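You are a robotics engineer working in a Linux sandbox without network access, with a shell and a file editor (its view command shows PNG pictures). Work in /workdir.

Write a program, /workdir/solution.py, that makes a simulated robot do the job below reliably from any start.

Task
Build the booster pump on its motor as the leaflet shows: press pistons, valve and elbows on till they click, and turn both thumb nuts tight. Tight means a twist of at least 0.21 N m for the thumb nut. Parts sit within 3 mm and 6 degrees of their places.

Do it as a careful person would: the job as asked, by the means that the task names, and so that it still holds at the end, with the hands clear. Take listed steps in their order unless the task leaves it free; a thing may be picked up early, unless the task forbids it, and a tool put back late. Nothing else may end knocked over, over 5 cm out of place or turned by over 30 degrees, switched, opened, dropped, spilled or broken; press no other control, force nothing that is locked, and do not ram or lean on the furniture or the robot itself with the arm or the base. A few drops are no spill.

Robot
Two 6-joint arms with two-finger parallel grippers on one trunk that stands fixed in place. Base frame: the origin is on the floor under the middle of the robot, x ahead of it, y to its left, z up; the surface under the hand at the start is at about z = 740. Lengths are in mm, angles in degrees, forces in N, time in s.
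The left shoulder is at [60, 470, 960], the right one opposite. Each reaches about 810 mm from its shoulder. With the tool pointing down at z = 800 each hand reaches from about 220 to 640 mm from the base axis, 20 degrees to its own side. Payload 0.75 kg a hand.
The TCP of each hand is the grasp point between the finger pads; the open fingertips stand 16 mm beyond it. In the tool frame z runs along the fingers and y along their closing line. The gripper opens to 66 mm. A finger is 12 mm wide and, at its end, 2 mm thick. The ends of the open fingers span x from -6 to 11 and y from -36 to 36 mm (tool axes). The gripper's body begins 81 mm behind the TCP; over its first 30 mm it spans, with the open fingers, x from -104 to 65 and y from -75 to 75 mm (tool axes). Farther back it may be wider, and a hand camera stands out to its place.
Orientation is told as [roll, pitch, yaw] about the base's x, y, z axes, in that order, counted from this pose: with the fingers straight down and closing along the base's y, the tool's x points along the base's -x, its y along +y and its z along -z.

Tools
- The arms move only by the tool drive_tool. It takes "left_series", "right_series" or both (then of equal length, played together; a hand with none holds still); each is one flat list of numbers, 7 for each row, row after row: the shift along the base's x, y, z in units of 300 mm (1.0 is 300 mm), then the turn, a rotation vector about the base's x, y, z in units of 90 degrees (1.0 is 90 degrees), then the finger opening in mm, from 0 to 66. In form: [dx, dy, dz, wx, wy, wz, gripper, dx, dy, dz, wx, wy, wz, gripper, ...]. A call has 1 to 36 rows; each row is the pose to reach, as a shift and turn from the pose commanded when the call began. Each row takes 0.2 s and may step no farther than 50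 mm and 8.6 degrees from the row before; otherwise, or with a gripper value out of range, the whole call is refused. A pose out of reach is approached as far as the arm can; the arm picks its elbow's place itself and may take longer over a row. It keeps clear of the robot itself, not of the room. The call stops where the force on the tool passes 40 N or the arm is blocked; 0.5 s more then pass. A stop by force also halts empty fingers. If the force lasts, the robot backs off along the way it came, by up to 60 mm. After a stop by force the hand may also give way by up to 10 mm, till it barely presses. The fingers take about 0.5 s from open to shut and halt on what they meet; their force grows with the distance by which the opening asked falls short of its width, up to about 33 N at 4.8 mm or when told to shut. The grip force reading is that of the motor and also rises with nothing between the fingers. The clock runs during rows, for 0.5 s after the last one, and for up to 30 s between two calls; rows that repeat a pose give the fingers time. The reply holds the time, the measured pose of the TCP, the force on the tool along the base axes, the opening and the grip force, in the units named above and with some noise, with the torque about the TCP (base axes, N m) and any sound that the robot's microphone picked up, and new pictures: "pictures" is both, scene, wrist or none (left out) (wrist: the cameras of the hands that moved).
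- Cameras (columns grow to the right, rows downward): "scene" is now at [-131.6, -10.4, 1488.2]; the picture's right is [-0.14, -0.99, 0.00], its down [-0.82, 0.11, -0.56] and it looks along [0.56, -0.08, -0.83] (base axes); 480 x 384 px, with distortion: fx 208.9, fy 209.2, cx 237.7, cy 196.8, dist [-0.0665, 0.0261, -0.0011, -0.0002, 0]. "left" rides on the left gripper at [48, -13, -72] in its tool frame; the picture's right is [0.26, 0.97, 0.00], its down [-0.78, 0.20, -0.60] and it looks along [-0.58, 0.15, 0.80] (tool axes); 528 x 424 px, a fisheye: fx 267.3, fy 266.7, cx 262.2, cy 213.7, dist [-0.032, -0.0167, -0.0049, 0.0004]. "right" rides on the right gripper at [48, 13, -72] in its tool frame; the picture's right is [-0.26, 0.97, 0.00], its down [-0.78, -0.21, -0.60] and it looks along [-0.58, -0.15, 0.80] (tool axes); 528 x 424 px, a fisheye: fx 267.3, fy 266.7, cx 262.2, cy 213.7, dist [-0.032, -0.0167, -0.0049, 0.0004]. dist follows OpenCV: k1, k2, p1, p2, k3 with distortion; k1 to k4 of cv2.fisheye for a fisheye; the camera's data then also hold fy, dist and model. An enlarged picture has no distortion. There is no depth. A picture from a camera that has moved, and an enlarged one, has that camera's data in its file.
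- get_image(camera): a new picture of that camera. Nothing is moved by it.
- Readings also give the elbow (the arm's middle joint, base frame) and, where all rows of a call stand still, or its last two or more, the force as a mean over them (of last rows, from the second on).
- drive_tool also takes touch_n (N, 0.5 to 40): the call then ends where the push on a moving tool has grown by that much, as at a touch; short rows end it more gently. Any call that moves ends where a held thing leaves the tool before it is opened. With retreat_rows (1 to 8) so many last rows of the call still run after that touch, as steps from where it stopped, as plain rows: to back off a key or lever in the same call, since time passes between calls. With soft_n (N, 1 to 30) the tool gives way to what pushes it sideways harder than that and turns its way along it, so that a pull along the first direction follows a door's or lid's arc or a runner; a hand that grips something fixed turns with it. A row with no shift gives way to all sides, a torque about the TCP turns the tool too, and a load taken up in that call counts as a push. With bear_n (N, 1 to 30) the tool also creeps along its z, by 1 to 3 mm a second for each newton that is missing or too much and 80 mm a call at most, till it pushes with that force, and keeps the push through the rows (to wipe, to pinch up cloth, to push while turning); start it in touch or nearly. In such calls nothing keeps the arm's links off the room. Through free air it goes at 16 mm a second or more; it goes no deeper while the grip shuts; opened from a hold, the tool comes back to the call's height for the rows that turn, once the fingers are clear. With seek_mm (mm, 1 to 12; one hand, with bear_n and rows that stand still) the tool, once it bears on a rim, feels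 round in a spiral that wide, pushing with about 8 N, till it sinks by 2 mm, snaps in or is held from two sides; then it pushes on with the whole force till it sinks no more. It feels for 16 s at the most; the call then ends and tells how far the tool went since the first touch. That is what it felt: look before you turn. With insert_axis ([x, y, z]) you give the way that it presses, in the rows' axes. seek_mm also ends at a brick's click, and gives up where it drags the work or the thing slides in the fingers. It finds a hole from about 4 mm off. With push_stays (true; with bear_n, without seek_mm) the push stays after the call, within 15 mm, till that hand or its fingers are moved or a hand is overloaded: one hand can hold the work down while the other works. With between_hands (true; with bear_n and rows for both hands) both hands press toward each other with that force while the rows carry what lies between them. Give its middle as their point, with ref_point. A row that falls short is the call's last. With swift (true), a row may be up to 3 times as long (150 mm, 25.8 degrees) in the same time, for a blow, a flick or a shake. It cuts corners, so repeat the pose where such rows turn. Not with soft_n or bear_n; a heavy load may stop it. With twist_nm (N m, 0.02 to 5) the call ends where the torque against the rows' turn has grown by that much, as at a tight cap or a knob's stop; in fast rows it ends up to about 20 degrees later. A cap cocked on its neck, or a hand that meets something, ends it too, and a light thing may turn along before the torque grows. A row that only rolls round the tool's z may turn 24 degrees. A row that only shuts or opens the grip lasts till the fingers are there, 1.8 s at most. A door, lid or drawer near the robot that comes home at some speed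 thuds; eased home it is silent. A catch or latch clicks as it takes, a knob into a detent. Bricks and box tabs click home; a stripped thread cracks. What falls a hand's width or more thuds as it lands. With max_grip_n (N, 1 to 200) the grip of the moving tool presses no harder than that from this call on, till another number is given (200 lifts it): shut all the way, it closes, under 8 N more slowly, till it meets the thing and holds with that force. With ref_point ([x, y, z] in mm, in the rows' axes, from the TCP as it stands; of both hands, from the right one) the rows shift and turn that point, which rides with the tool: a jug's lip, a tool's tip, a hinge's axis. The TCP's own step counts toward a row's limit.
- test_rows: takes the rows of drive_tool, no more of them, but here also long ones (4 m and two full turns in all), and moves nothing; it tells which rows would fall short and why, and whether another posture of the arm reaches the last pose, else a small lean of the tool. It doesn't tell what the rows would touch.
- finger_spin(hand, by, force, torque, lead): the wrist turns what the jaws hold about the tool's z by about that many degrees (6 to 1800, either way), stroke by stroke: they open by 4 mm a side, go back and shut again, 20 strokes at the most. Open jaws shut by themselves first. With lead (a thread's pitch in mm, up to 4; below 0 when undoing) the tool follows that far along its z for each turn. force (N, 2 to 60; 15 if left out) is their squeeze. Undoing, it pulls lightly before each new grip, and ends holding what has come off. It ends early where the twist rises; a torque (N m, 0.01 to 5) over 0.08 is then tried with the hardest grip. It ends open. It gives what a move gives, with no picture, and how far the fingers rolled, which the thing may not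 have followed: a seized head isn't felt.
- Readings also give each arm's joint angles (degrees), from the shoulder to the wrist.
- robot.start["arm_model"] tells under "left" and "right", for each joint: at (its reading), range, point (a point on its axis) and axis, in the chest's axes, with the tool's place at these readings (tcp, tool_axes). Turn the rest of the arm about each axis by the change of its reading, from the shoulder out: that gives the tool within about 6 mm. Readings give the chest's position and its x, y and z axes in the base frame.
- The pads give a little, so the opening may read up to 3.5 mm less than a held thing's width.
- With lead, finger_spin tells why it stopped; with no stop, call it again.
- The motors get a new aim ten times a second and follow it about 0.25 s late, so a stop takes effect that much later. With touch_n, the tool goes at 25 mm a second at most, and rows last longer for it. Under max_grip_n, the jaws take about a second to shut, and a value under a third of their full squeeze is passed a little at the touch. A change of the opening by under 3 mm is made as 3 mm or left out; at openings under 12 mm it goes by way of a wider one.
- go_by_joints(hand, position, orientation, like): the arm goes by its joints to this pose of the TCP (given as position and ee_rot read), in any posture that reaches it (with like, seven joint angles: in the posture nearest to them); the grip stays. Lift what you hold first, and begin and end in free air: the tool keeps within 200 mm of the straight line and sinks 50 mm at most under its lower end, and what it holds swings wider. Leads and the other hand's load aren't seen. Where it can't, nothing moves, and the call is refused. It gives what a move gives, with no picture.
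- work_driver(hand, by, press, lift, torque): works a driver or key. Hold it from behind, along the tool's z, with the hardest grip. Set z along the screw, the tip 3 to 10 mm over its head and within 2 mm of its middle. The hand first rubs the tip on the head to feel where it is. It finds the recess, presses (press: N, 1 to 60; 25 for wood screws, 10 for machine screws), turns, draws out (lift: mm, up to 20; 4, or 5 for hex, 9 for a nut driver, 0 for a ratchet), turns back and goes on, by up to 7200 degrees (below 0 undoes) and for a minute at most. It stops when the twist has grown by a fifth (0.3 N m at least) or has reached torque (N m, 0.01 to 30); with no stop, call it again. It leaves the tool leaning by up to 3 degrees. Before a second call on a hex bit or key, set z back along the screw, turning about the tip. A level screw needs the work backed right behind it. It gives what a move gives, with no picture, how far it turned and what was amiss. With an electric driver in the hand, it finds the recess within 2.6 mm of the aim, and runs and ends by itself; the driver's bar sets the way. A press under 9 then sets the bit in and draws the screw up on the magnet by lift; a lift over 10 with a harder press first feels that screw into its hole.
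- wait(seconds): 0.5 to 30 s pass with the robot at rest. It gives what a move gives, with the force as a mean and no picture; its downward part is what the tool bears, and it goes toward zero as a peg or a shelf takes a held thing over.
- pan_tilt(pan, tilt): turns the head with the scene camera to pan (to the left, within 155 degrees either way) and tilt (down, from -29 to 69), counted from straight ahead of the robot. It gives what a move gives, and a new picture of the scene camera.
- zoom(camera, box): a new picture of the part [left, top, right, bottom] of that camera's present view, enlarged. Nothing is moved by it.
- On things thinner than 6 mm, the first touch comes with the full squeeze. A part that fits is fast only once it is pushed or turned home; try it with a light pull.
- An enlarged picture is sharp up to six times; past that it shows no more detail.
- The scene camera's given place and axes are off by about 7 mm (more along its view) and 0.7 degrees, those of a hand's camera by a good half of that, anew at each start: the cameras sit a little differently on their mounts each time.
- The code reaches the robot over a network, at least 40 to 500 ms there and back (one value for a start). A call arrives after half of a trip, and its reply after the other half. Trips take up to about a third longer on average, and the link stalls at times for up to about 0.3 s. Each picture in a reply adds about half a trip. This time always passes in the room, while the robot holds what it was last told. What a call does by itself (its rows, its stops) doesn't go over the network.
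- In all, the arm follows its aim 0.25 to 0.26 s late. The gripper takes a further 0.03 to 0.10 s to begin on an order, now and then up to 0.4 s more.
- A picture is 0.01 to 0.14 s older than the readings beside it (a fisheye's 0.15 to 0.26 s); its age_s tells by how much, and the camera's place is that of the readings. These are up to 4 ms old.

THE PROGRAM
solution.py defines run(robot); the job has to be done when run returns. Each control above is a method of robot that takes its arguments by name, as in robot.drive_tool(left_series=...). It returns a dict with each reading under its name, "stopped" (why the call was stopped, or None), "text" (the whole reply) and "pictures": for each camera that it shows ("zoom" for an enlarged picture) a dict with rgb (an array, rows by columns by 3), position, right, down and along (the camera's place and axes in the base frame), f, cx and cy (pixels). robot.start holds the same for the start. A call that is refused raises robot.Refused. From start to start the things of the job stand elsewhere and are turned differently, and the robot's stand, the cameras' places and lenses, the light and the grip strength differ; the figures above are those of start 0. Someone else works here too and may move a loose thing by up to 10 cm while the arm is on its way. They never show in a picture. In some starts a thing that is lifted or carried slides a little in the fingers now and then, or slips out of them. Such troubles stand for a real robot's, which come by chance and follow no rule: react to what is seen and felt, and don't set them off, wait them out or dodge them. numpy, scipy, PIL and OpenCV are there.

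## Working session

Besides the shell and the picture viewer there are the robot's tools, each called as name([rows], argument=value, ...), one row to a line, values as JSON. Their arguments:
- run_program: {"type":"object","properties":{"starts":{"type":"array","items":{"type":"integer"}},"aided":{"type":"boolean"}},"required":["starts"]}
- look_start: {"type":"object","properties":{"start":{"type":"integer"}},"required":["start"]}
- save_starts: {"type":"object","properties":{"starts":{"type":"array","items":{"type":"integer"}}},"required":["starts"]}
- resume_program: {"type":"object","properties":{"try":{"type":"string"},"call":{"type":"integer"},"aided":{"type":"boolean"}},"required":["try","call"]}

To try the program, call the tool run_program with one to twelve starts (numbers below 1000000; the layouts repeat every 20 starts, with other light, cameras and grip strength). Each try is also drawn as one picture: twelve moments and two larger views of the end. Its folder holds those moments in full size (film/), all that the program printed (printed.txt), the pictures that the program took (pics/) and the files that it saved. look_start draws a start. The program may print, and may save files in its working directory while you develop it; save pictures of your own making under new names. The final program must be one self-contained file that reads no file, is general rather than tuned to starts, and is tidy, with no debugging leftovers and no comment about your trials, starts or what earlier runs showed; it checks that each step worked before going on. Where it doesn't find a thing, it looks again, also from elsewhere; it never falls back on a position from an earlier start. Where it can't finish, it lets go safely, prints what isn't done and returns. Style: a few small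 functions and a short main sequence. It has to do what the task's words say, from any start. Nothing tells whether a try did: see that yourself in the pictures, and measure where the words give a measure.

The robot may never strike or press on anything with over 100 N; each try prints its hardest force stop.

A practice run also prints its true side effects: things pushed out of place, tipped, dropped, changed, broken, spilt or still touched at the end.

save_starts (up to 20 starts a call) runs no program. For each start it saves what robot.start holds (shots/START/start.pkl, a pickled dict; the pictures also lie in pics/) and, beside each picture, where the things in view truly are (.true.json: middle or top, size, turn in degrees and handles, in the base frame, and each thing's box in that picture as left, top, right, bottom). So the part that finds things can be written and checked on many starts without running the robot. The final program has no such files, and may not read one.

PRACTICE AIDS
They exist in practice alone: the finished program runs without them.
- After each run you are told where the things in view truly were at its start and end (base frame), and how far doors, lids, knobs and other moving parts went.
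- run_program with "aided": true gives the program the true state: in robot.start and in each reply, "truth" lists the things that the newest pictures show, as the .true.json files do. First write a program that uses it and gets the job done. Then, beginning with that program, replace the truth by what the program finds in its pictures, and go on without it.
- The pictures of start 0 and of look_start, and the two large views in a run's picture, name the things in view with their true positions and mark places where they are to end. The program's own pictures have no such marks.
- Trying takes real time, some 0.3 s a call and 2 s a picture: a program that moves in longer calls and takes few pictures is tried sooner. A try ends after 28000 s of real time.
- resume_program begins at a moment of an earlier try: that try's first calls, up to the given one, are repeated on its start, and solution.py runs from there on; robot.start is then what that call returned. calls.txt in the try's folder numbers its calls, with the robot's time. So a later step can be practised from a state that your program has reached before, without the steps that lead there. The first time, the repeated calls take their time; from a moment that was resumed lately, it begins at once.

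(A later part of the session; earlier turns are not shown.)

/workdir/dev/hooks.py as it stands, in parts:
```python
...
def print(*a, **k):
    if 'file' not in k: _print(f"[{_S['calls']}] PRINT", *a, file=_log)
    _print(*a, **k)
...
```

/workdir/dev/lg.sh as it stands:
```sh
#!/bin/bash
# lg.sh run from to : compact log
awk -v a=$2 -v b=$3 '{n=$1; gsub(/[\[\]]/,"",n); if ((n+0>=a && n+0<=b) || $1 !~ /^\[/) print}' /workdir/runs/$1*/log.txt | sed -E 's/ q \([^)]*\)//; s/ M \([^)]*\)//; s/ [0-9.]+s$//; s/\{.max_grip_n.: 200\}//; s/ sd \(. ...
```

```bash
cd /workdir; bash dev/lg.sh 045_start169 1280 1345 175; python3 - <<'E'
from PIL import Image
import glob
fs=sorted(glob.glob('/workdir/runs/045*/film.png'));im=Image.open(fs[0]);print(im.size,[f for f in sorted(glob.glob('/workdir/runs/045_start160/film/*'))])
E
```

```text
[1280] R t1593 Fingers to (463.9 -2.4 924.6) err (-0.6 -1.1 -1.6) rot (-0.3 0.3 0.3) F (0.5 0.8 -1.6) M -0.05 g 41.8 
[1281] R t1597 tips (461.7 -0.7 929.6) F (3.9 3.9 1.0) M -0.02 g 0.0 {'max_grip_n': 6}
[1282] R t1598 tips (464.6 0.6 927.3) F (5.1 4.5 2.6) M 0.07 g 0.0 
[1283] R t1600 tips (466.6 -0.8 927.7) F (0.5 0.3 0.2) M 0.0 g 0.0 
[1284] R t1601 tips (466.8 -3.4 927.5) F (-2.8 -4.6 0.8) M 0.05 g 0.0 
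[1285] R t1602 tips (467.9 -3.7 927.8) F (-3.6 -5.9 2.3) M 0.04 g 0.0 
[1286] R t1608 tips (468.1 -4.3 927.9) F (-0.4 0.0 8.4) M 0.01 g 3.1 
[1287] R t1609 Fingers to (468.1 -4.3 938.9) err (-0.3 1.4 9.9) rot (0.4 -1.0 -0.0) F (-0.9 -1.6 -0.1) M -0.01 g 41.8 
[1288] R t1613 tips (462.6 -3.4 930.5) F (-5.0 -3.8 -0.5) M 0.01 g 41.8 
[1289]   fit p1289 right thumb nut     ok  sh 0.96 me 0.90 n 136 d (-0.1 0.1 -3.2 -0.0 -0.1 -0.1)
[1289]   fit p1289 right pump head     ok  sh 0.77 me 0.61 n 186 d (1.2 -0.3 2.3 -0.0 0.0 2.1)
[1289] nut (42.2 -0.4 61.5) (6.7) motor (434.4 -33.4 852.0 -0.0 -0.1 45.6)
[1290] R t1614 Fingers to (463.7 -1.7 932.2) err (2.4 2.4 14.2) rot (1.2 0.3 0.3) F (-4.9 -4.8 0.3) M -0.03 g 41.8 
[1291] R t1615 Fingers to (463.7 -1.7 932.2) err (-2.8 -3.5 -18.4) rot (-1.5 3.0 0.3) F (5.3 4.8 0.1) M 0.02 g 41.8 
[1292] R t1616 Fingers to (463.7 -1.7 932.2) err (1.3 1.4 2.9) rot (0.5 1.3 -0.0) F (-0.4 -0.6 -2.0) M -0.01 g 41.8 
[1293] R t1617 Fingers to (463.7 -1.7 923.2) err (-0.5 -0.6 -3.0) rot (0.1 -0.0 0.7) F (7.5 5.9 -0.2) M 0.0 g 41.8 
[1294] R t1619 tips (461.4 -2.6 921.9) F (5.8 4.6 0.4) M 0.01 g 28.4 {'max_grip_n': 6}
[1295] R t1622 tips (465.2 -1.4 921.4) F (6.1 7.2 0.2) M 0.07 g 26.6 
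[1296] STOPPED stopped in row 7 (right hand): the held thing left the tool; the commanded pose is now the measured one
[1296] TEXT stopped in row 7 (right hand): the held thing left the tool; the commanded pose is now the measured one
[1296] R t1625 tips (465.8 -5.1 927.9) F (2.1 5.5 3.7) M 0.0 g 0.0 
[1297] R t1626 tips (467.1 -5.8 927.9) F (1.5 2.6 -0.7) M 0.02 g 41.6 
[1298] R t1627 Fingers to (467.1 -5.8 938.9) err (0.1 -0.2 12.0) rot (0.4 -0.2 -0.5) F (-4.9 -6.4 -1.9) M 0.05 g 41.6 
[1299] R t1630 tips (464.7 -1.4 932.9) F (-4.3 -4.5 -1.0) M 0.0 g 41.6 
[1300]   fit p1300 right thumb nut     BAD sh 0.20 me 0.15 n 135 d (2.9 0.4 0.2 -0.0 -0.0 1.7)
[1302]   fit p1302 right thumb nut     BAD sh 0.30 me 0.25 n 136 d (3.1 1.7 1.0 0.0 -0.0 10.9)
[1303]   fit p1303 right thumb nut     ok  sh 0.96 me 0.93 n 135 d (1.0 0.7 1.7 0.1 -0.1 11.1)
[1303]   fit p1303 right pump head     ok  sh 0.73 me 0.66 n 188 d (-0.6 -0.5 2.0 0.1 0.1 -0.9)
[1303] nut (42.2 -0.4 61.0) (17.8) motor (435.5 -32.9 852.1 -0.1 -0.1 45.6)
[1304] R t1632 Fingers to (464.8 -1.2 931.7) err (-0.3 -0.3 -6.5) rot (-0.9 3.0 0.0) F (2.9 3.0 1.1) M 0.06 g 41.6 
[1305] R t1633 Fingers to (464.8 -1.2 931.7) err (1.0 0.9 15.5) rot (0.5 1.4 0.4) F (-5.0 -3.4 -0.7) M -0.04 g 41.6 
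[1306] R t1634 Fingers to (464.8 -1.2 931.7) err (0.2 -1.5 -18.3) rot (-1.9 3.2 0.5) F (4.6 4.2 0.9) M 0.02 g 41.6 
[1307] R t1635 Fingers to (464.8 -1.2 931.7) err (0.0 -0.1 -2.4) rot (-0.9 2.9 -0.3) F (-1.2 0.3 -1.4) M -0.02 g 41.6 
[1308] R t1636 Fingers to (464.8 -1.2 922.7) err (-4.5 -5.4 -2.2) rot (-0.4 -0.0 0.8) F (7.2 6.3 0.7) M 0.01 g 41.6 
[1309] R t1637 Fingers to (464.8 -1.2 920.7) err (3.0 1.8 17.7) rot (2.0 -2.5 0.2) F (-0.2 0.5 1.2) M 0.03 g 41.6 
[1310] R t1637 Fingers to (464.8 -1.2 920.7) err (-4.1 -2.9 -3.1) rot (0.1 -0.3 -0.0) F (-0.6 -1.6 0.1) M 0.0 g 41.6 
[1311] R t1638 Fingers to (464.8 -1.2 920.7) err (0.5 0.0 4.0) rot (1.0 -1.7 -0.3) F (-3.7 -3.4 -0.3) M 0.04 g 41.6 
[1312] R t1641 tips (459.6 4.5 924.6) F (-7.8 -3.0 -0.1) M -0.04 g 26.4 {'max_grip_n': 6}
[1313] R t1643 tips (467.5 2.0 916.7) F (7.1 7.5 2.7) M 0.02 g 26.8 
[1314] R t1645 tips (468.4 -4.5 917.4) F (-3.5 -6.1 0.6) M 0.01 g 26.6 
[1315] R t1646 tips (466.2 -1.4 917.2) F (1.2 2.3 1.6) M 0.0 g 41.6 
[1316] R t1647 Fingers to (466.2 -1.4 928.2) err (0.4 -0.0 -4.8) rot (-0.4 0.1 -0.2) F (-5.0 -7.1 -0.9) M 0.02 g 41.6 
[1317] R t1651 tips (465.4 1.5 933.0) F (-5.4 -5.6 -0.5) M -0.04 g 41.6 
[1318]   fit p1318 right thumb nut     BAD sh 0.23 me 0.20 n 135 d (2.3 0.7 0.4 -0.0 0.0 -6.9)
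[1319]   fit p1319 right thumb nut     BAD sh 0.21 me 0.18 n 135 d (-1.7 -3.3 -0.8 -0.0 0.0 -5.7)
[1320]   fit p1320 right thumb nut     BAD sh 0.67 me 0.36 n 135 d (1.1 1.7 6.3 0.0 -0.1 -8.1)
[1320] PRINT Trouble: the thumb nut is not where it was.
[1320] -- stand_back
[1320] -- let_go
[1321] R t1653 tips (464.5 1.2 931.5) F (-5.9 -4.1 -1.3) M -0.01 g 51.7 
[1322] KEY right hand out of reach, approached as far as the arm can row 1 (row 1: the arm is stretched; short by 5.0 mm and 1.0 degrees)
[1322] R t1654 Fingers to (464.5 1.2 961.5) err (0.9 1.2 -25.3) rot (0.0 0.1 -0.2) F (-5.0 -5.0 -0.7) M -0.04 g 51.7 
[1322] PRINT Trouble: the right arm was stopped.
[1323] R t1655 Fingers to (465.5 2.4 948.5) err (2.3 -0.0 -11.8) rot (0.3 -1.2 0.9) F (1.5 1.5 -1.7) M -0.03 g 51.7 
[1324] STOPPED stopped in row 2 (right hand): the force on the tool passed its limit at 40 N (the readings are from after the stop); the commanded pose is now the measured one
[1324] R t1656 Fingers to (467.8 2.3 948.5) err (-11.6 -10.2 -36.9) rot (-4.1 4.3 0.3) F (7.2 5.1 0.8) M 0.02 g 51.5 
[1324] PRINT Trouble: the right arm was stopped.
[1324] -- let_go
[1325] R t1657 tips (461.9 -12.3 922.0) F (-2.1 -2.6 -1.8) M -0.03 g 60.7 
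[1326] R t1658 Fingers to (461.9 -12.3 952.0) err (-7.7 -7.3 2.1) rot (-0.8 0.1 0.1) F (-3.1 -2.2 -1.8) M 0.01 g 61.4 
[1327] R t1664 Fingers to (380.0 -470.0 990.0) err (9.2 1.3 25.4) rot (-1.8 -1.5 0.4) F (2.9 0.0 0.0) M 0.02 g 66.0 
[1327] -- tighten
[1328] L t1668 Fingers to (314.9 98.7 1027.5) err (6.0 5.4 -1.5) rot (0.5 -0.3 0.9) F (-0.9 1.2 -0.5) M 0.02 g 65.6 
[1329]   fit p1329 left  motor         ok  sh 0.88 me 0.88 n 365 d (-1.7 -2.5 -0.1 0.0 0.1 -1.1)
[1330] L t1675 Fingers to (380.0 470.0 990.0) err (1.4 -7.8 1.2) rot (-0.7 -0.3 -1.2) F (2.7 -0.7 -0.1) M -0.02 g 65.6 
[1331] R t1680 Fingers to (463.3 -2.7 948.5) err (9.7 -3.9 -8.0) rot (1.7 1.0 -2.9) F (-4.9 -4.7 -0.9) M -0.01 g 42.0 
[1332] R t1681 Fingers to (463.3 -2.7 943.2) err (-0.1 -0.6 0.6) rot (0.4 0.3 0.4) F (-5.6 -3.9 -1.5) M -0.03 g 42.0 
[1333]   fit p1333 right thumb nut     ok  sh 0.96 me 0.90 n 131 d (-2.1 -0.3 -2.7 -0.0 0.1 -8.7)
[1333]   fit p1333 right pump head     ok  sh 0.82 me 0.80 n 215 d (0.2 -0.0 -0.2 0.1 0.0 0.8)
[1333] nut (42.2 -0.4 60.0) (8.6) motor (433.1 -36.0 852.0 -0.0 -0.1 44.9)
[1334] R t1682 Fingers to (462.1 -3.4 931.4) err (1.5 0.5 4.4) rot (-0.6 0.6 0.3) F (-0.2 -0.9 0.4) M -0.03 g 42.0 
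[1335] R t1683 Fingers to (462.1 -3.4 931.4) err (-1.1 -0.8 -4.0) rot (-1.3 1.5 0.5) F (-2.1 -1.1 0.3) M -0.03 g 42.0 
[1336] R t1684 Fingers to (462.1 -3.4 931.4) err (0.5 -0.1 -4.9) rot (-1.3 1.5 -0.2) F (3.5 2.7 -0.7) M 0.02 g 42.0 
[1337] R t1685 Fingers to (462.1 -3.4 931.4) err (-1.4 -0.9 -2.5) rot (-1.3 1.6 0.3) F (-2.1 -0.4 -2.3) M -0.04 g 42.0 
[1338] R t1686 Fingers to (462.1 -3.4 922.4) err (1.3 1.1 -3.6) rot (0.1 0.1 -0.2) F (7.5 5.8 0.0) M 0.03 g 42.0 
[1339] R t1687 Fingers to (462.1 -3.4 920.4) err (-1.8 -0.4 -1.8) rot (-0.3 0.6 0.4) F (4.4 2.9 -1.0) M -0.02 g 42.0 
[1340] R t1688 Fingers to (462.1 -3.4 920.4) err (-0.5 0.1 -1.3) rot (-0.1 0.3 0.3) F (3.1 2.7 -0.4) M 0.11 g 42.0 
[1341] R t1690 tips (460.6 -2.6 923.9) F (-2.1 -0.4 0.2) M -0.11 g 28.6 {'max_grip_n': 6}
[1342] R t1692 tips (462.4 -0.3 924.0) F (4.0 4.5 0.1) M 0.08 g 26.4 
[1343] R t1694 tips (464.6 -0.8 924.3) F (3.0 5.1 0.1) M 0.01 g 26.4 
[1344] R t1696 tips (463.4 -4.0 925.9) F (-2.0 -3.2 0.2) M 0.01 g 26.4 
[1345] R t1698 tips (463.7 -4.1 926.0) F (-1.7 -3.4 0.6) M 0.08 g 26.4 
(1280, 1000) ['/workdir/runs/045_start160/film/00_0s.png', '/workdir/runs/045_start160/film/01_84s.png', '/workdir/runs/045_start160/film/02_124s.png', '/workdir/runs/045_start160/film/03_196s.png', '/workdir/runs/045_start160/film/04_308s.png', '/workdir/runs/045_start160/film/05_474s.png', '/workdir/runs/045_start160/film/06_654s.png', '/workdir/runs/045_start160/film/07_895s.png', '/workdir/runs/045_start160/film/08_1103s.png', '/workdir/runs/045_start160/film/09_1362s.png', '/workdir/runs/045_start160/film/10_1596s.png', '/workdir/runs/045_start160/film/11_1913s.png']
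```

View /workdir/runs/045_start169/film.png

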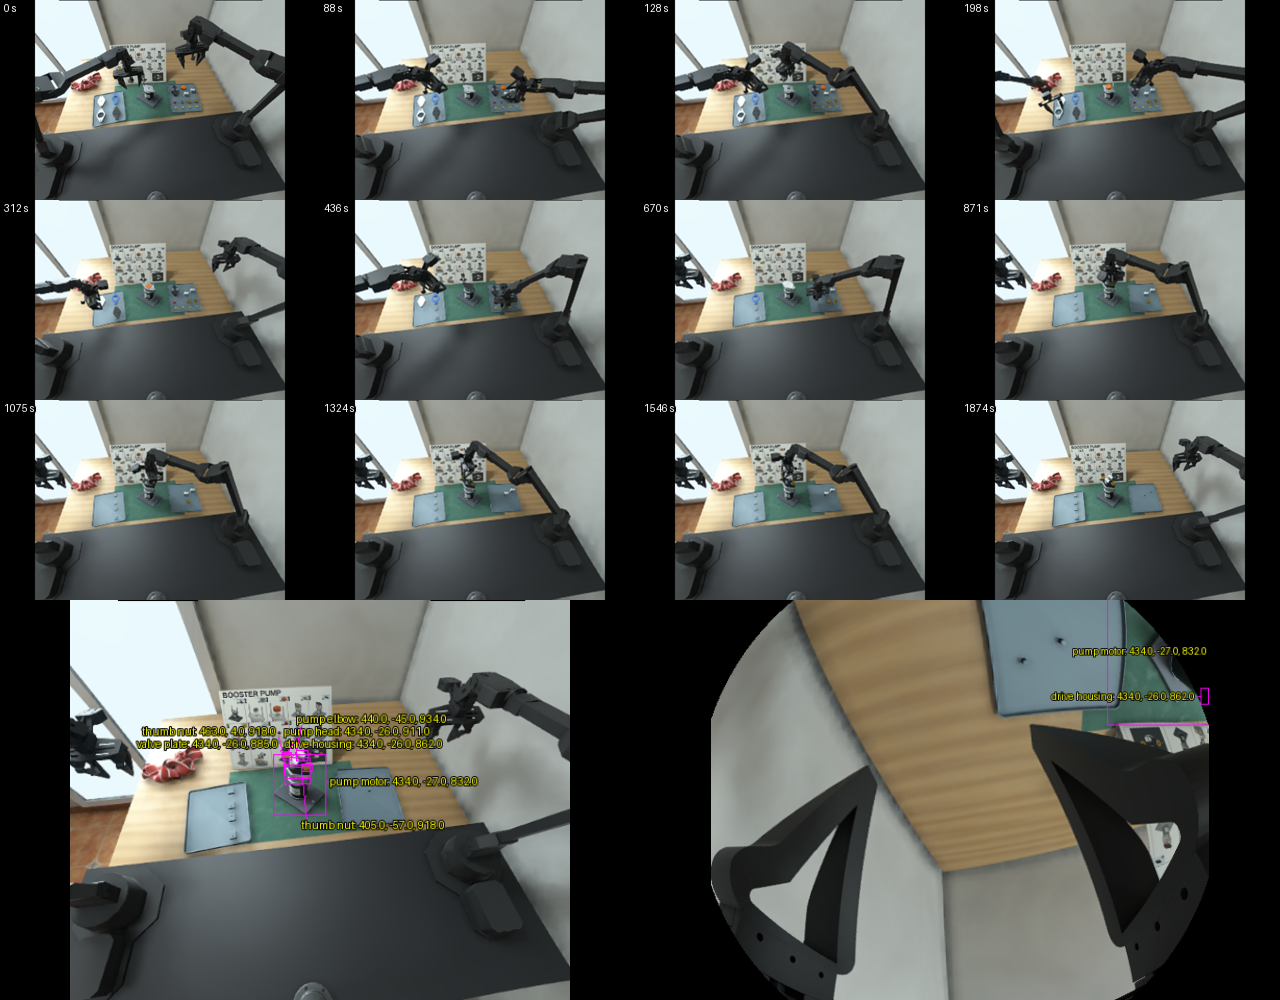

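```bash
cd /workdir; ls; wc -l src/*.py solution.py
```

```text
dev
pics
runs
shots
solution.py
src
start0
   215 src/a_geometry.py
   132 src/b_parts.py
    54 src/c_kinematics.py
   133 src/d_belief.py
   220 src/e_vision.py
   197 src/f_robot.py
   258 src/g_rig.py
   162 src/h_plan.py
   303 src/i_skills.py
   137 src/j_nuts.py
    75 src/z_main.py
  2021 solution.py
  3907 total
v11 (/tmp/src_v11): diaphragm Silhouette model, HEAD searched first, search_pump, back_off, viewpoint clamp, less memory (325MB peak -> max 11 starts); wave 045 unaided dev build 160,162,163,168,169,173,174,166,171,161 started 07:49
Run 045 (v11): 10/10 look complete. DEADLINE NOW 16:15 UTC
```

```bash
cd /workdir; cat src/f_robot.py src/h_plan.py
```

```text
# ---------------------------------------------------------------- cameras and arms

class Camera(Frame):
    def __init__(self, rig, name, parent, local, doubt):
        super().__init__(rig.belief, parent, local, doubt)
        self.rig, self.name, lens = rig, name, rig.robot.start["pictures"][name]
        self.size = np.array(lens["rgb"].shape[1::-1])
        self.matrix = np.array([[lens["f"], 0, lens["cx"]], [0, lens["fy"], lens["cy"]], [0, 0, 1]])
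        self.dist, self.fisheye = np.array(lens["dist"], float), lens["model"] == "fisheye"

    def frame_around(self, points):
        """The corners of the part of the plain picture that shows some points."""
        ahead = moved(inv(self.T), points)[None]
        ahead[..., 2] = np.maximum(ahead[..., 2], 10)
        project = cv2.fisheye.projectPoints if self.fisheye else cv2.projectPoints
        uv = project(ahead, np.zeros(3), np.zeros(3), self.matrix, self.dist)[0].reshape(-1, 2)
        return np.clip(uv.min(0), 0, self.size), np.clip(uv.max(0), 0, self.size)

    def zoom(self, middle, size):
        """An enlarged picture. It is older than the readings beside it, so it is taken again while the hand still sways."""
        corner = np.clip(middle - size / 2, 0, self.size - size)
        for _ in range(4):
            before = self.T
            tile = self.rig.call("zoom", camera=self.name, box=np.r_[corner, corner + size].tolist())["pictures"]["zoom"]
            for arm in self.rig.arms:
                if arm.camera is self:
                    arm.stands_at(camera_pose(tile) @ inv(arm.mount))
            if norm((self.T - before)[:3, 3]) < 1.9:
                break
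        return tile

    def picture(self, points, border=10):
        low, high = self.frame_around(points)
        tile = self.zoom((low + high) / 2, np.full(2, np.clip((high - low).max() + 2 * border, 90, 400)))
        return Picture(tile["rgb"], tile["f"], tile["cx"], tile["cy"])

    def panorama(self, points):
        low, high = self.frame_around(points)
        size = self.size / 4.8
        counts = np.maximum(np.ceil((high - low) / (.92 * size)), 1).astype(int)
        return stitched([self.zoom(low + (high - low) * (np.array(cell) + .5) / counts, size) for cell in np.ndindex(*counts)])


class Arm:
    """An arm and its hand. Each joint trails its command by a lead, and by its play against the way it last went."""
    PLAY = np.array([.09, .4, .2, .12, .16, .12])
    NO_STEP = np.array([.03, .04, .06, .1, .08, .25])
    EASE = np.array([.12, .2, .12, .5, .5, 1])
    STIFFNESS = np.array([5, 5.5, 6, 2, 2.7, 1])

    def __init__(self, rig, side):
        start = rig.robot.start
        self.rig, self.side = rig, side
        self.linkage = Linkage(np.add(start["arm_model"][side]["point"][1], start["chest position"]).round())
        self.joints = Joints(rig.belief, self.linkage)
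        self.wrist = Flex(rig.belief, self.joints)
        self.fingers = Fingers(rig.belief, self.wrist)
        self.mount = inv(self.read_pose(start)) @ camera_pose(start["pictures"][side])
        self.camera = Camera(rig, side, self.wrist, self.mount, spread((3.5, 3.5, 7), .45))
        self.take(start)
        self.command = self.aim = self.joints.read
        self.lead = self.way = np.zeros(6)
        self.opening, self.held, self.width, self.as_picked = 66, None, 0, None

    def read_pose(self, reply):
        turn = Rotation.from_euler("xyz", reply[self.side + "_ee_rot"], degrees=True)
        return pose(turn.as_matrix(), reply[self.side + "_position"]) @ DOWN

    def stands_at(self, T):
        before, self.joints.read = self.joints.read, self.linkage.inverse(T)
        self.wrist.fade(.5 + 4 * norm(self.joints.read - before))

    def take(self, reply):
        self.stands_at(self.read_pose(reply))
        self.force, self.twist = np.array(reply[self.side + "_ft_force"]), reply[self.side + "_torque"][2]
        self.fingers.opening = reply[self.side + "_opening"]

    def joints_for(self, frame, T):
        """The readings at which a frame that rides on the hand is at T."""
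        return self.linkage.inverse(T @ inv(frame.T) @ self.joints.T) - self.joints.offsets

    def send(self, aims, **options):
        """Commands some joint positions in turn; tells whether the call ran through."""
        steps = [self.command]
        for aim in np.clip(aims, LOWEST - 3, HIGHEST + 3):
            steps += self.linkage.steps(steps[-1], aim)
        for first in range(1, len(steps), 24):
            origin, poses = self.linkage.forward(self.command), [self.linkage.forward(q) for q in steps[first:first + 24]]
            rows = [[*(T - origin)[:3, 3] / 300, *untwist(T @ inv(origin))[3:] / 90, self.opening] for T in poses]
            reply = self.rig.call("drive_tool", **{self.side + "_series": np.ravel(rows).tolist()}, **options)
            self.command = steps[first:first + 24][-1]
            if reply["stopped"] or "out of reach" in reply["text"]:
                self.command = self.aim = self.joints.read
                if self.held and "left the tool" in reply["text"]:
                    self.lose_hold()
                return False
        return True

    def squashes(self, part):
        return self.held is part and part.kind.soft and self.fingers.opening < self.width - 3.6

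    def lose_hold(self):
        part, self.held = self.held, None
        self.rig.lose(part, "slipped out of the fingers")

    def follow(self, path, free=True, **options):
        """Goes through some joint readings. In free air it learns the lead anew."""
        aims = []
        for joints in path:
            moving = abs(joints - self.aim) > self.NO_STEP
            self.way, self.aim = np.where(moving, np.sign(joints - self.aim), self.way), np.where(moving, joints, self.aim)
            aims.append(joints + self.lead + self.way * self.PLAY)
        done = self.send(aims, **options)
        if done and free:
            self.learn_lead()
        return done

    def learn_lead(self):
        self.aim, self.lead = self.joints.read, self.command - self.joints.read - self.way * self.PLAY

    def trim_lead(self):
        """Keeps of the lead what shifts the fingertips; the rest is the slack of a stretched arm, and does not last."""
        J = (carried(TIP) @ self.linkage.jacobian(self.joints.read))[:3]
        self.lead = np.linalg.pinv(J) @ J @ self.lead

    def line_to(self, frame, T, speed=20):
        """The joint readings along a straight line of a frame that rides on the hand; it slows toward the end."""
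        here = frame.T
        change = untwist(inv(here) @ T)
        length = max(norm(change[:3]), 4 * norm(change[3:]))
        shares = 1 - np.linspace(1, 0, int(1.5 * length / speed) + 2 + (length > 6))[1:] ** 1.5
        return [self.joints_for(frame, here @ twist(share * change)) for share in shares]

    def swing_to(self, frame, T, floor):
        """Like line_to, but by the joints. The shoulder keeps the frame over the height that floor gives for each place."""
        start, goal, here = self.joints.read, self.joints_for(frame, T), frame.T
        on_hand, path = (inv(self.joints.T) @ here)[:, 3], []
        count = int(max(norm((T - here)[:3, 3]) / 22, abs(goal - start).max() / 5)) + 3
        for share in (1 - np.cos(np.linspace(0, np.pi, count + 1)[1:])) / 2:
            joints = start + share * (goal - start)
            there = (self.linkage.forward(joints + self.joints.offsets) @ on_hand)[:3]
            lowest = max(floor(there), min(here[2, 3], T[2, 3]))
            joints[1] -= np.degrees(max(lowest - there[2], 0) / norm((there - self.linkage.shoulder)[:2]))
            path.append(joints)
        return path

    def move(self, path):
        if not self.follow(path):
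            raise Trouble(f"the {self.side} arm was stopped")

    def go(self, frame, T):
        self.move(self.line_to(frame, T))

    def nudge(self, frame, T, height=1.):
        """A small step of an upright frame toward T, most of it by the light joints; height is how little that counts."""
        here = frame.T
        J = carried(inv(self.joints.T) @ here @ pose(here[:3, :3].T, 0)) @ self.linkage.jacobian(self.joints.read + self.joints.offsets)
        off = np.r_[(T - here)[:3, 3], untwist(T @ inv(here))[3:]]
        J, off = (np.divide(a.T, (.3, .3, height, 1.2, 1.2, .6)).T for a in (J, off))
        self.move([self.joints.read + solve(J.T @ J + np.diag(self.EASE ** -2), J.T @ off)])

    def settle(self, frame, T, within, tries=4):
        """Corrects till a frame that rides on the hand is at T; its height counts less."""
        for _ in range(tries):
            aside = (frame.T - T)[:3, 3]
            if max(norm(aside[:2]) / within, abs(aside[2]) / (.6 + within), norm(untwist(inv(T) @ frame.T)[3:]) / 1.5) < 1:
                return
            self.nudge(frame, T, .6)

    def bear(self, rest, load):
        """A step toward pressing straight down with a load."""
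        J = self.joints.T[:3, :3] @ self.linkage.jacobian(self.joints.read)[:3]
        self.send([self.command + np.degrees(J.T @ (self.force - rest.force - [0, 0, load])) / 1000 / self.STIFFNESS])

    def rest(self):
        """The readings in free air, to compare with later."""
        return Rest(self.force, self.lead)

    def load(self, rest):
        return (self.force - rest.force)[2]

    def relax(self, rest):
        self.aim, self.lead, self.way = self.joints.read, rest.lead, np.zeros(6)
        self.follow([self.aim], free=False)

    def grip(self, opening, force=200):
        self.opening = opening
        self.send([self.command] * 2, max_grip_n=force)


Rest = collections.namedtuple("Rest", "force lead")


def within_limits(joints):
    return ((joints > LOWEST) & (joints < HIGHEST)).all()


# ---------------------------------------------------------------- planning

LEANS, RIGHTING_LEANS = np.arange(0, 47, 5.), np.arange(-60, 151, 5.)
HANDOVER_COST = 6
DECK_EDGE = np.linspace((197, -600, 820), (197, 600, 820), 150)


def joints_at(arm, T):
    return arm.linkage.inverse(T @ inv(TIP)) - arm.joints.offsets


def strain(arm, T):
    """How awkward a pose of the fingertips is for fine work; infinite where the arm is all but stretched."""
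    joints = joints_at(arm, T)
    _, _, elbow, roll, bend, spin = joints
    if not within_limits(joints) or elbow < 33:
        return np.inf
    return (roll / 70) ** 2 + (spin / 130) ** 2 + (max(52 - elbow, 0) / 10) ** 2 + (max(30 - bend, 0) / 10) ** 2


def floor(rig, place):
    """The least height at which to travel over a place."""
    tops = [part.T[2, 3] + part.kind.height for part in rig.mounted()]
    return np.interp(norm(place[:2] - rig.motor.T[:2, 3]), (135, 230), (max([FLANGE_Z + STUD_TIP, *tops]) + 20, TABLE_Z + 62))


def clearance(T, opening, points):
    """How near the gripper comes to some points or its body to the table, with its fingertips at T."""
    solids, near = gripper(opening), moved(inv(T), points)
    body = min(moved(T, solid.skin)[:, 2].min() for solid in PALM) - TABLE_Z - TRAY_DEPTH - 8
    near = near[norm(near - [0, 0, -70], axis=1) < 165]
    return min([body] + [solid.distance(near).min() for solid in solids if len(near)])


def obstacles(rig, part):
    return np.vstack([DECK_EDGE] + [moved(other.T, other.kind.skin) for other in rig.parts if other is not part])


def raised(T, rise):
    """A pose of the fingertips drawn back upward, square to their closing line."""
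    return at(*rise * ([0, 0, 1] - T[2, 1] * T[:3, 1])) @ T


def cost(arm, T, rise, opening, points):
    """How badly the fingertips come down to T, with care over the last rise mm."""
    if abs(T[2, 1]) > .55 or T[2, 2] > -.2:
        return np.inf
    poses = T, raised(T, rise)
    total = max(strain(arm, each) for each in poses)
    if total == np.inf or joints_at(arm, at(z=max(floor(arm.rig, T[:3, 3]) - T[2, 3], rise) + 10) @ T)[2] < 22:
        return np.inf
    room = min(clearance(each, opening, points) for each in poses)
    misses = sum(norm((T - miss)[:3, 3]) < 8 and abs(T[:3, 1] @ miss[:3, 1]) > .9 for miss in arm.rig.missed)
    return np.inf if room < .3 else total + 6 / room + (6 * T[2, 1]) ** 2 + 5 * misses


def grip_pose(lean, depth):
    """The fingertips' pose in a hold's frame, with their lowest corner at depth and their pads across its axis."""
    if lean > 65:
        return at(z=depth) @ leaning(0, lean) @ at(z=3)
    rim = np.vstack([np.linspace(FINGER[i], FINGER[j], 100) for i, j in ((4, 0), (0, 1), (1, 5))])
    rim = moved(leaning(0, lean), rim)
    ahead = rim[rim[:, 2] <= rim[:, 2].min() + 3.5, 0]
    return at(-(ahead.min() + ahead.max()) / 2, 0, depth - rim[:, 2].min()) @ leaning(0, lean)


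def best_turn(arm, kind, T, grip, rise, opening, points):
    """The cost and the pose of the easiest of a part's like poses."""
    return least((cost(arm, T @ at(yaw=yaw) @ grip, rise, opening, points), T @ at(yaw=yaw))
                 for yaw in np.arange(0, 359, kind.period or 15))


def lies_flat(part):
    """Whether a part is too thin to be held unless the fingertips touch what it lies on."""
    return part.kind.grip_z < 0 and part.strayed and part.T[2, 3] < FLANGE_Z + 45


def free_places(rig, part, attitudes, count):
    """Some poses on the bare mat in which a part has room, well within reach of both arms."""
    taken, kind = KDTree(np.vstack([rig.clutter, obstacles(rig, part)[:, :2]])), part.kind
    spots, places = grid(rig.motor.T[:2, 3], 225, 15), []
    far = np.max([norm(spots - arm.linkage.shoulder[:2], axis=1) for arm in rig.arms], 0)
    for turn in (at(yaw=yaw) @ attitude for attitude in attitudes for yaw in kind.headings(attitude, 30)):
        room = taken.query(spots[:, None] + moved(turn, kind.skin[::1 + len(kind.skin) // 60])[:, :2])[0].min(1)
        merit = np.where((room > 9) & (spots[:, 0] > DECK_EDGE[0, 0] + 120), 4 * np.minimum(room, 25) - far, -np.inf)
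        for _ in range(count):
            if merit.max() > -np.inf:
                places.append(at(*spots[merit.argmax()], TABLE_Z) @ turn)
                merit[norm(spots - spots[merit.argmax()], axis=1) < 50] = -np.inf
    return places


Grip = collections.namedtuple("Grip", "cost arm T width")


def plan_route(rig, part, goal, entry):
    """The grip to pick a part with and, where one grip will not do, a place to put it down on the way."""
    kind, points, upright = part.kind, obstacles(rig, part), is_upright(part.T)
    depth, easy_lean = (0, 15) if lies_flat(part) else (kind.grip_z, 30)
    grips = [Grip(hold.cost + (min(lean, 60) / easy_lean) ** 2, arm, hold.frame @ grip_pose(lean, depth), hold.width)
             for lean in (LEANS if upright else RIGHTING_LEANS) for hold in kind.holds for arm in rig.arms]

    def costs(T, rise, wider):
        return np.array([best_turn(grip.arm, kind, T, grip.T, rise, ajar(grip.width) + wider, points)[0] for grip in grips])

    own, picking = np.array([grip.cost for grip in grips]), costs(part.T, 40, 5)
    onward = direct = own + costs(goal, entry + 10, 0)
    attitudes = [attitude for attitude in kind.attitudes if tilt_of(attitude) < (1 if upright else 150)]
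    places = free_places(rig, part, attitudes, 2) if min(picking + direct) > HANDOVER_COST + 8 else []
    resting = np.array([costs(place, 30, 3) for place in places] + [np.full(len(grips), np.inf)])
    for _ in range(4):
        by_way = own + resting + HANDOVER_COST + (resting + onward).min(1, keepdims=True)
        onward = np.minimum(direct, by_way.min(0))
    best = np.argmin(picking + onward)
    if picking[best] + onward[best] == np.inf:
        raise Trouble(f"there is no way to grip the {kind.name}")
    grip = grips[best]
    turned = best_turn(grip.arm, kind, part.T, grip.T, 40, ajar(grip.width) + 5, points)[1]
    return grip._replace(T=inv(part.T) @ turned @ grip.T), None if onward[best] == direct[best] else places[by_way[:, best].argmin()]


def travel(rig, arm, frame, T, opening=66):
    """Brings a frame that rides on the hand to T, over the parts and round or over the motor; opening is for an empty hand."""
    for _ in range(2):
        short = floor(rig, frame.T[:3, 3]) - frame.T[2, 3]
        if short > 7:
            arm.go(frame, at(z=short) @ frame.T)
    if not arm.held:
        arm.opening = opening
    over = at(z=max(floor(rig, T[:3, 3]) - T[2, 3], 0)) @ T
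    arm.move(arm.swing_to(frame, over, functools.partial(floor, rig)))
    if over[2, 3] > T[2, 3]:
        arm.go(frame, T)


def viewpoint(arm, target, turn, leans, distances):
    """A pose of the fingertips from which the hand's camera looks past them at a point."""
    mount = arm.camera.seen_from(arm.fingers)[0]
    poses = [at(*target) @ leaning(arm.linkage.heading(target) + turn, lean) @ at(*-moved(mount, [0, -.28 * far, .96 * far]))
             for far, lean in itertools.product(distances, leans)]
    lacks = [max(floor(arm.rig, T[:3, 3]) - 15 - T[2, 3], 0) for T in poses]
    return least((max(strain(arm, T), 5) + lack, at(z=lack) @ T) for T, lack in zip(poses, lacks))[1]


def stand_at(rig, arm, T):
    if norm((T - arm.fingers.T)[:3, 3]) > 35:
        travel(rig, arm, arm.fingers, T)


def park(rig, arm):
    stand_at(rig, arm, at(380, arm.linkage.shoulder[1], 990) @ leaning(0, 10))


def view_from(rig, arm, *sight):
    """Brings one hand to a viewpoint, with the other out of its way."""
    park(rig, rig.other(arm))
    travel(rig, arm, arm.fingers, viewpoint(arm, *sight))


def watch(rig, arm, turn=0):
    """Puts a hand where its camera sees the top of the pump from the side."""
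    stand_at(rig, arm, viewpoint(arm, moved(rig.motor.T, [0, 0, 45]), turn, (38, 45, 52), (320, 360, 400, 450)))
```

```bash
cd /workdir; cat src/j_nuts.py src/z_main.py
```

```text
# ---------------------------------------------------------------- turning the nuts

NUT_SEAT, THREAD, PITCH = 58, 6.6, 1
NUT_OPEN, NUT_GRIP_Z, OVER_NUT, LIGHT_GRIP = 42, 5.5, 11, 6
DRAGGING, TIGHT = .1, .38


def sweep(rig, arm, nut, lean):
    """The longest clockwise run of headings over which the fingers can hold a nut."""
    grip, points, low = grip_pose(lean, NUT_GRIP_Z), obstacles(rig, nut), moved(rig.motor.T, [*nut.local[:2, 3], NUT_SEAT])
    headings = arm.linkage.heading(low) + np.arange(150, -151, -7.5)

    def is_free(heading):
        T = at(*low, heading) @ grip
        return cost(arm, T, THREAD, NUT_OPEN, points) < 9 and joints_at(arm, at(z=THREAD + OVER_NUT) @ T)[2] > 38

    runs = itertools.groupby(headings, is_free)
    return max((list(run) for free, run in runs if free), key=len, default=[])


def is_threaded(nut):
    return isinstance(nut.parent, Part) and nut.local[2, 3] < NUT_SEAT + THREAD - .8


def nearly_down(nut):
    return nut.local[2, 3] < NUT_SEAT + 2.5


def check_nut(rig, arm, nut):
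    """Looks where a nut is now; the motor may have shifted under it."""
    nut.loosen(spread((0, 0, .3), (0, 0, 8)))
    for shift in (.3, 1, 3):
        rig.motor.loosen(slid(shift))
        picture = arm.camera.picture(moved(nut.T, corners_of((0, 0, 0), (24, 24, 14))))
        if rig.locate(picture, arm.camera, nut):
            rig.locate(picture, arm.camera, next(part for part in rig.parts if part.kind is HEAD))
            return
    if not is_threaded(nut):
        rig.lose(nut, "has come off its stud")
    raise Trouble("the thumb nut is not where it was")


def plan_turning(rig, nut):
    """The arm, its grip and the headings of a stroke: long strokes count, and a small lean."""
    sweeps = [(arm, lean, sweep(rig, arm, nut, lean)) for arm, lean in itertools.product(rig.arms, np.arange(0, 56, 5))]
    _, arm, lean, headings = least((lean / 3.5 - min(len(run), 28) - 99 * (len(run) > 8), arm, lean, run) for arm, lean, run in sweeps)
    if len(headings) < 5:
        raise Trouble("no hand has room to turn the thumb nut")
    return arm, grip_pose(lean, NUT_GRIP_Z), np.array(headings)


def around_nut(nut, grip, heading, rise=0):
    return at(*nut.T[:3, 3] + [0, 0, rise], heading) @ grip


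def arc(arm, nut, grip, headings, rise):
    return [arm.joints_for(arm.fingers, around_nut(nut, grip, heading, rise)) for heading in headings]


def reach_for(rig, arm, nut, grip, heading):
    """Looks at a nut from just above it, and brings the open fingers down round it."""
    check_nut(rig, arm, nut)
    arm.settle(arm.fingers, around_nut(nut, grip, heading, OVER_NUT), 3)
    arm.go(arm.fingers, around_nut(nut, grip, heading, 2))
    arm.settle(arm.fingers, around_nut(nut, grip, heading), 1.5, 3)


def turn_lightly(arm, nut, grip, headings):
    """One stroke with a grip that slips once the nut is down, keeping level with it; tells whether it began to drag.

    Till the thread has taken, the hand leans on the nut a little, lest it lift it off.
    """
    arm.grip(0, LIGHT_GRIP)
    arm.trim_lead()
    rise, level, stride = (-1, (0, 0), 5 if nearly_down(nut) else 9) if is_threaded(nut) else (-4.5, (-6, -1), 4)
    for stations in np.array_split(headings[1:], 1 + (len(headings) - 1) // stride):
        if not arm.follow(arc(arm, nut, grip, stations, rise), free=False):
            return False
        *aside, height = (arm.fingers.T - around_nut(nut, grip, stations[-1]))[:3, 3]
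        if nearly_down(nut) and (arm.twist > DRAGGING or norm(aside) > 6):
            return True
        rise -= np.clip(.8 * (height - np.clip(height, *level)), -2.5, 3.5)
    return False


def turn_firmly(arm, nut, grip, headings):
    """A short stroke with the full grip, in smaller steps as the twist grows; tells whether the nut got tight."""
    arm.grip(0)
    arm.trim_lead()
    heading, end = headings[0], max(headings[-1], headings[0] - 100)
    while heading > end:
        heading -= 3 if arm.twist > 1.5 * DRAGGING else 7
        if not arm.follow(arc(arm, nut, grip, [heading], -.5), free=False):
            return False
        if arm.twist > TIGHT:
            return True
    return False


def turn_back(arm, nut, grip, headings):
    """Opens the fingers and goes back above the nut to the beginning of a stroke."""
    arm.grip(NUT_OPEN)
    turned = max((headings[0] - yaw_of(arm.fingers.T @ inv(grip)) + 30) % 360 - 30, 0)
    nut.local = nut.local @ at(z=-min(.8 * PITCH * turned / 360, nut.local[2, 3] - NUT_SEAT))
    arm.go(arm.fingers, at(z=OVER_NUT) @ arm.fingers.T)
    arm.trim_lead()
    arm.move(arc(arm, nut, grip, headings[headings >= headings[0] - turned][::-1], OVER_NUT))


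def tighten(rig, nut):
    """Runs a nut down lightly till it drags or sinks no more, then turns it on firmly till it is tight."""
    check_motor(rig, rig.left)
    arm, grip, headings = plan_turning(rig, nut)
    park(rig, rig.other(arm))
    travel(rig, arm, arm.fingers, around_nut(nut, grip, headings[0], 22), NUT_OPEN)
    turns, heights, firm = np.ptp(headings) / 360, [], False
    for _ in range(int(2 * THREAD / PITCH / turns) + 12):
        reach_for(rig, arm, nut, grip, headings[0])
        heights.append(nut.local[2, 3])
        lately = heights[:-int(np.ceil(1 / turns))][-1:]
        firm = firm and nearly_down(nut) or any(height - heights[-1] < .3 * PITCH for height in lately)
        if not firm:
            firm = turn_lightly(arm, nut, grip, headings)
        elif turn_firmly(arm, nut, grip, headings):
            let_go(arm, NUT_OPEN)
            rig.motor.loosen(slid(4))
            if nearly_down(nut):
                return
            raise Trouble("the thumb nut jams before it is down")
        turn_back(arm, nut, grip, headings)
    raise Trouble("the thumb nut does not get tight")


def screw_on(rig, nut, *place):
    if not is_threaded(nut):
        mount(rig, nut, *place)
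    tighten(rig, nut)
# ---------------------------------------------------------------- the job

def leaflet(facing):
    """The steps: a part's kind, what it goes on, its seat there, and how far above that it is first guided."""
    return [(BEARING, MOTOR, at(), 10.7), (WOBBLE, MOTOR, at(z=4), 8), (HOUSING, MOTOR, at(), STUD_TIP),
            (DIAPHRAGM, MOTOR, at(z=20), STUD_TIP - 20), *((PISTON, DIAPHRAGM, at(x, y, 3), 6) for x, y in PEGS),
            (VALVE_PLATE, MOTOR, at(z=23), STUD_TIP - 23), (VALVE, VALVE_PLATE, at(z=15), 6),
            (GASKET, MOTOR, at(z=38), STUD_TIP - 38), (HEAD, MOTOR, at(z=40), STUD_TIP - 40),
            *((NUT, MOTOR, at(x, 0, NUT_SEAT + THREAD), STUD_TIP - NUT_SEAT - THREAD) for x in STUDS),
            *((ELBOW, HEAD, at(0, y, 24, facing), 13.3) for y in SPIGOTS)]


def get_ready(rig):
    find(rig)
    for arm in rig.arms:
        see_fingers(rig, arm)
        calibrate(rig, arm)
    rig.clutter = clutter(rig.overview, rig.scene, rig.motor)


def attempt(action, *arguments):
    """Does something; tells whether it went without trouble."""
    try:
        action(*arguments)
        return True
    except Trouble as trouble:
        print(f"Trouble: {trouble}.")
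        return False


def withdraw(rig, arm):
    """Lifts a hand clear of its work: with what it holds level, or else with its fingers opened a little."""
    if arm.held and check_hold(rig, arm, arm.held) and tilt_of(arm.held.T) < 12:
        x, y, z = place = arm.held.T[:3, 3]
        arm.go(arm.held, at(x, y, max(z, floor(rig, place)), yaw_of(arm.held.T)))
    elif not arm.held and arm.fingers.T[2, 3] < floor(rig, arm.fingers.T[:3, 3]) - 7:
        let_go(arm, min(arm.fingers.opening + 10, 66))


def set_aside(rig, arm):
    if arm.held:
        park(rig, rig.other(arm))
        put_down(rig, arm, arm.held, free_places(rig, arm.held, arm.held.kind.attitudes, 8))


def stand_back(rig):
    """Gets both hands empty and clear. One that is hindered tries again after the other has gone."""
    for _ in range(4):
        if all([attempt(action, rig, arm) for action in (withdraw, set_aside, park) for arm in rig.arms]):
            return


def persist(rig, action, *arguments):
    """Does something; after trouble it stands back and tries again. Tells whether it worked."""
    for _ in range(6):
        if attempt(action, rig, *arguments):
            return True
        stand_back(rig)
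    return False


def do_step(rig, kind, on, seat, entry):
    part = next(part for part in rig.parts + rig.lost if part.kind is kind and part.parent is None)
    support = next(part for part in rig.parts + rig.lost if part.kind is on)
    return persist(rig, screw_on if kind is NUT else mount, part, support, seat, entry)


def run(robot):
    rig = Rig(robot)
    ready = persist(rig, get_ready)
    steps = leaflet(facing=180 * (rig.label < 0))
    while ready and steps and do_step(rig, *steps[0]):
        steps.pop(0)
    stand_back(rig)
    print("Not done: " + ", ".join(kind.name for kind, *_ in steps) + "." if steps else "The pump is built.")
```

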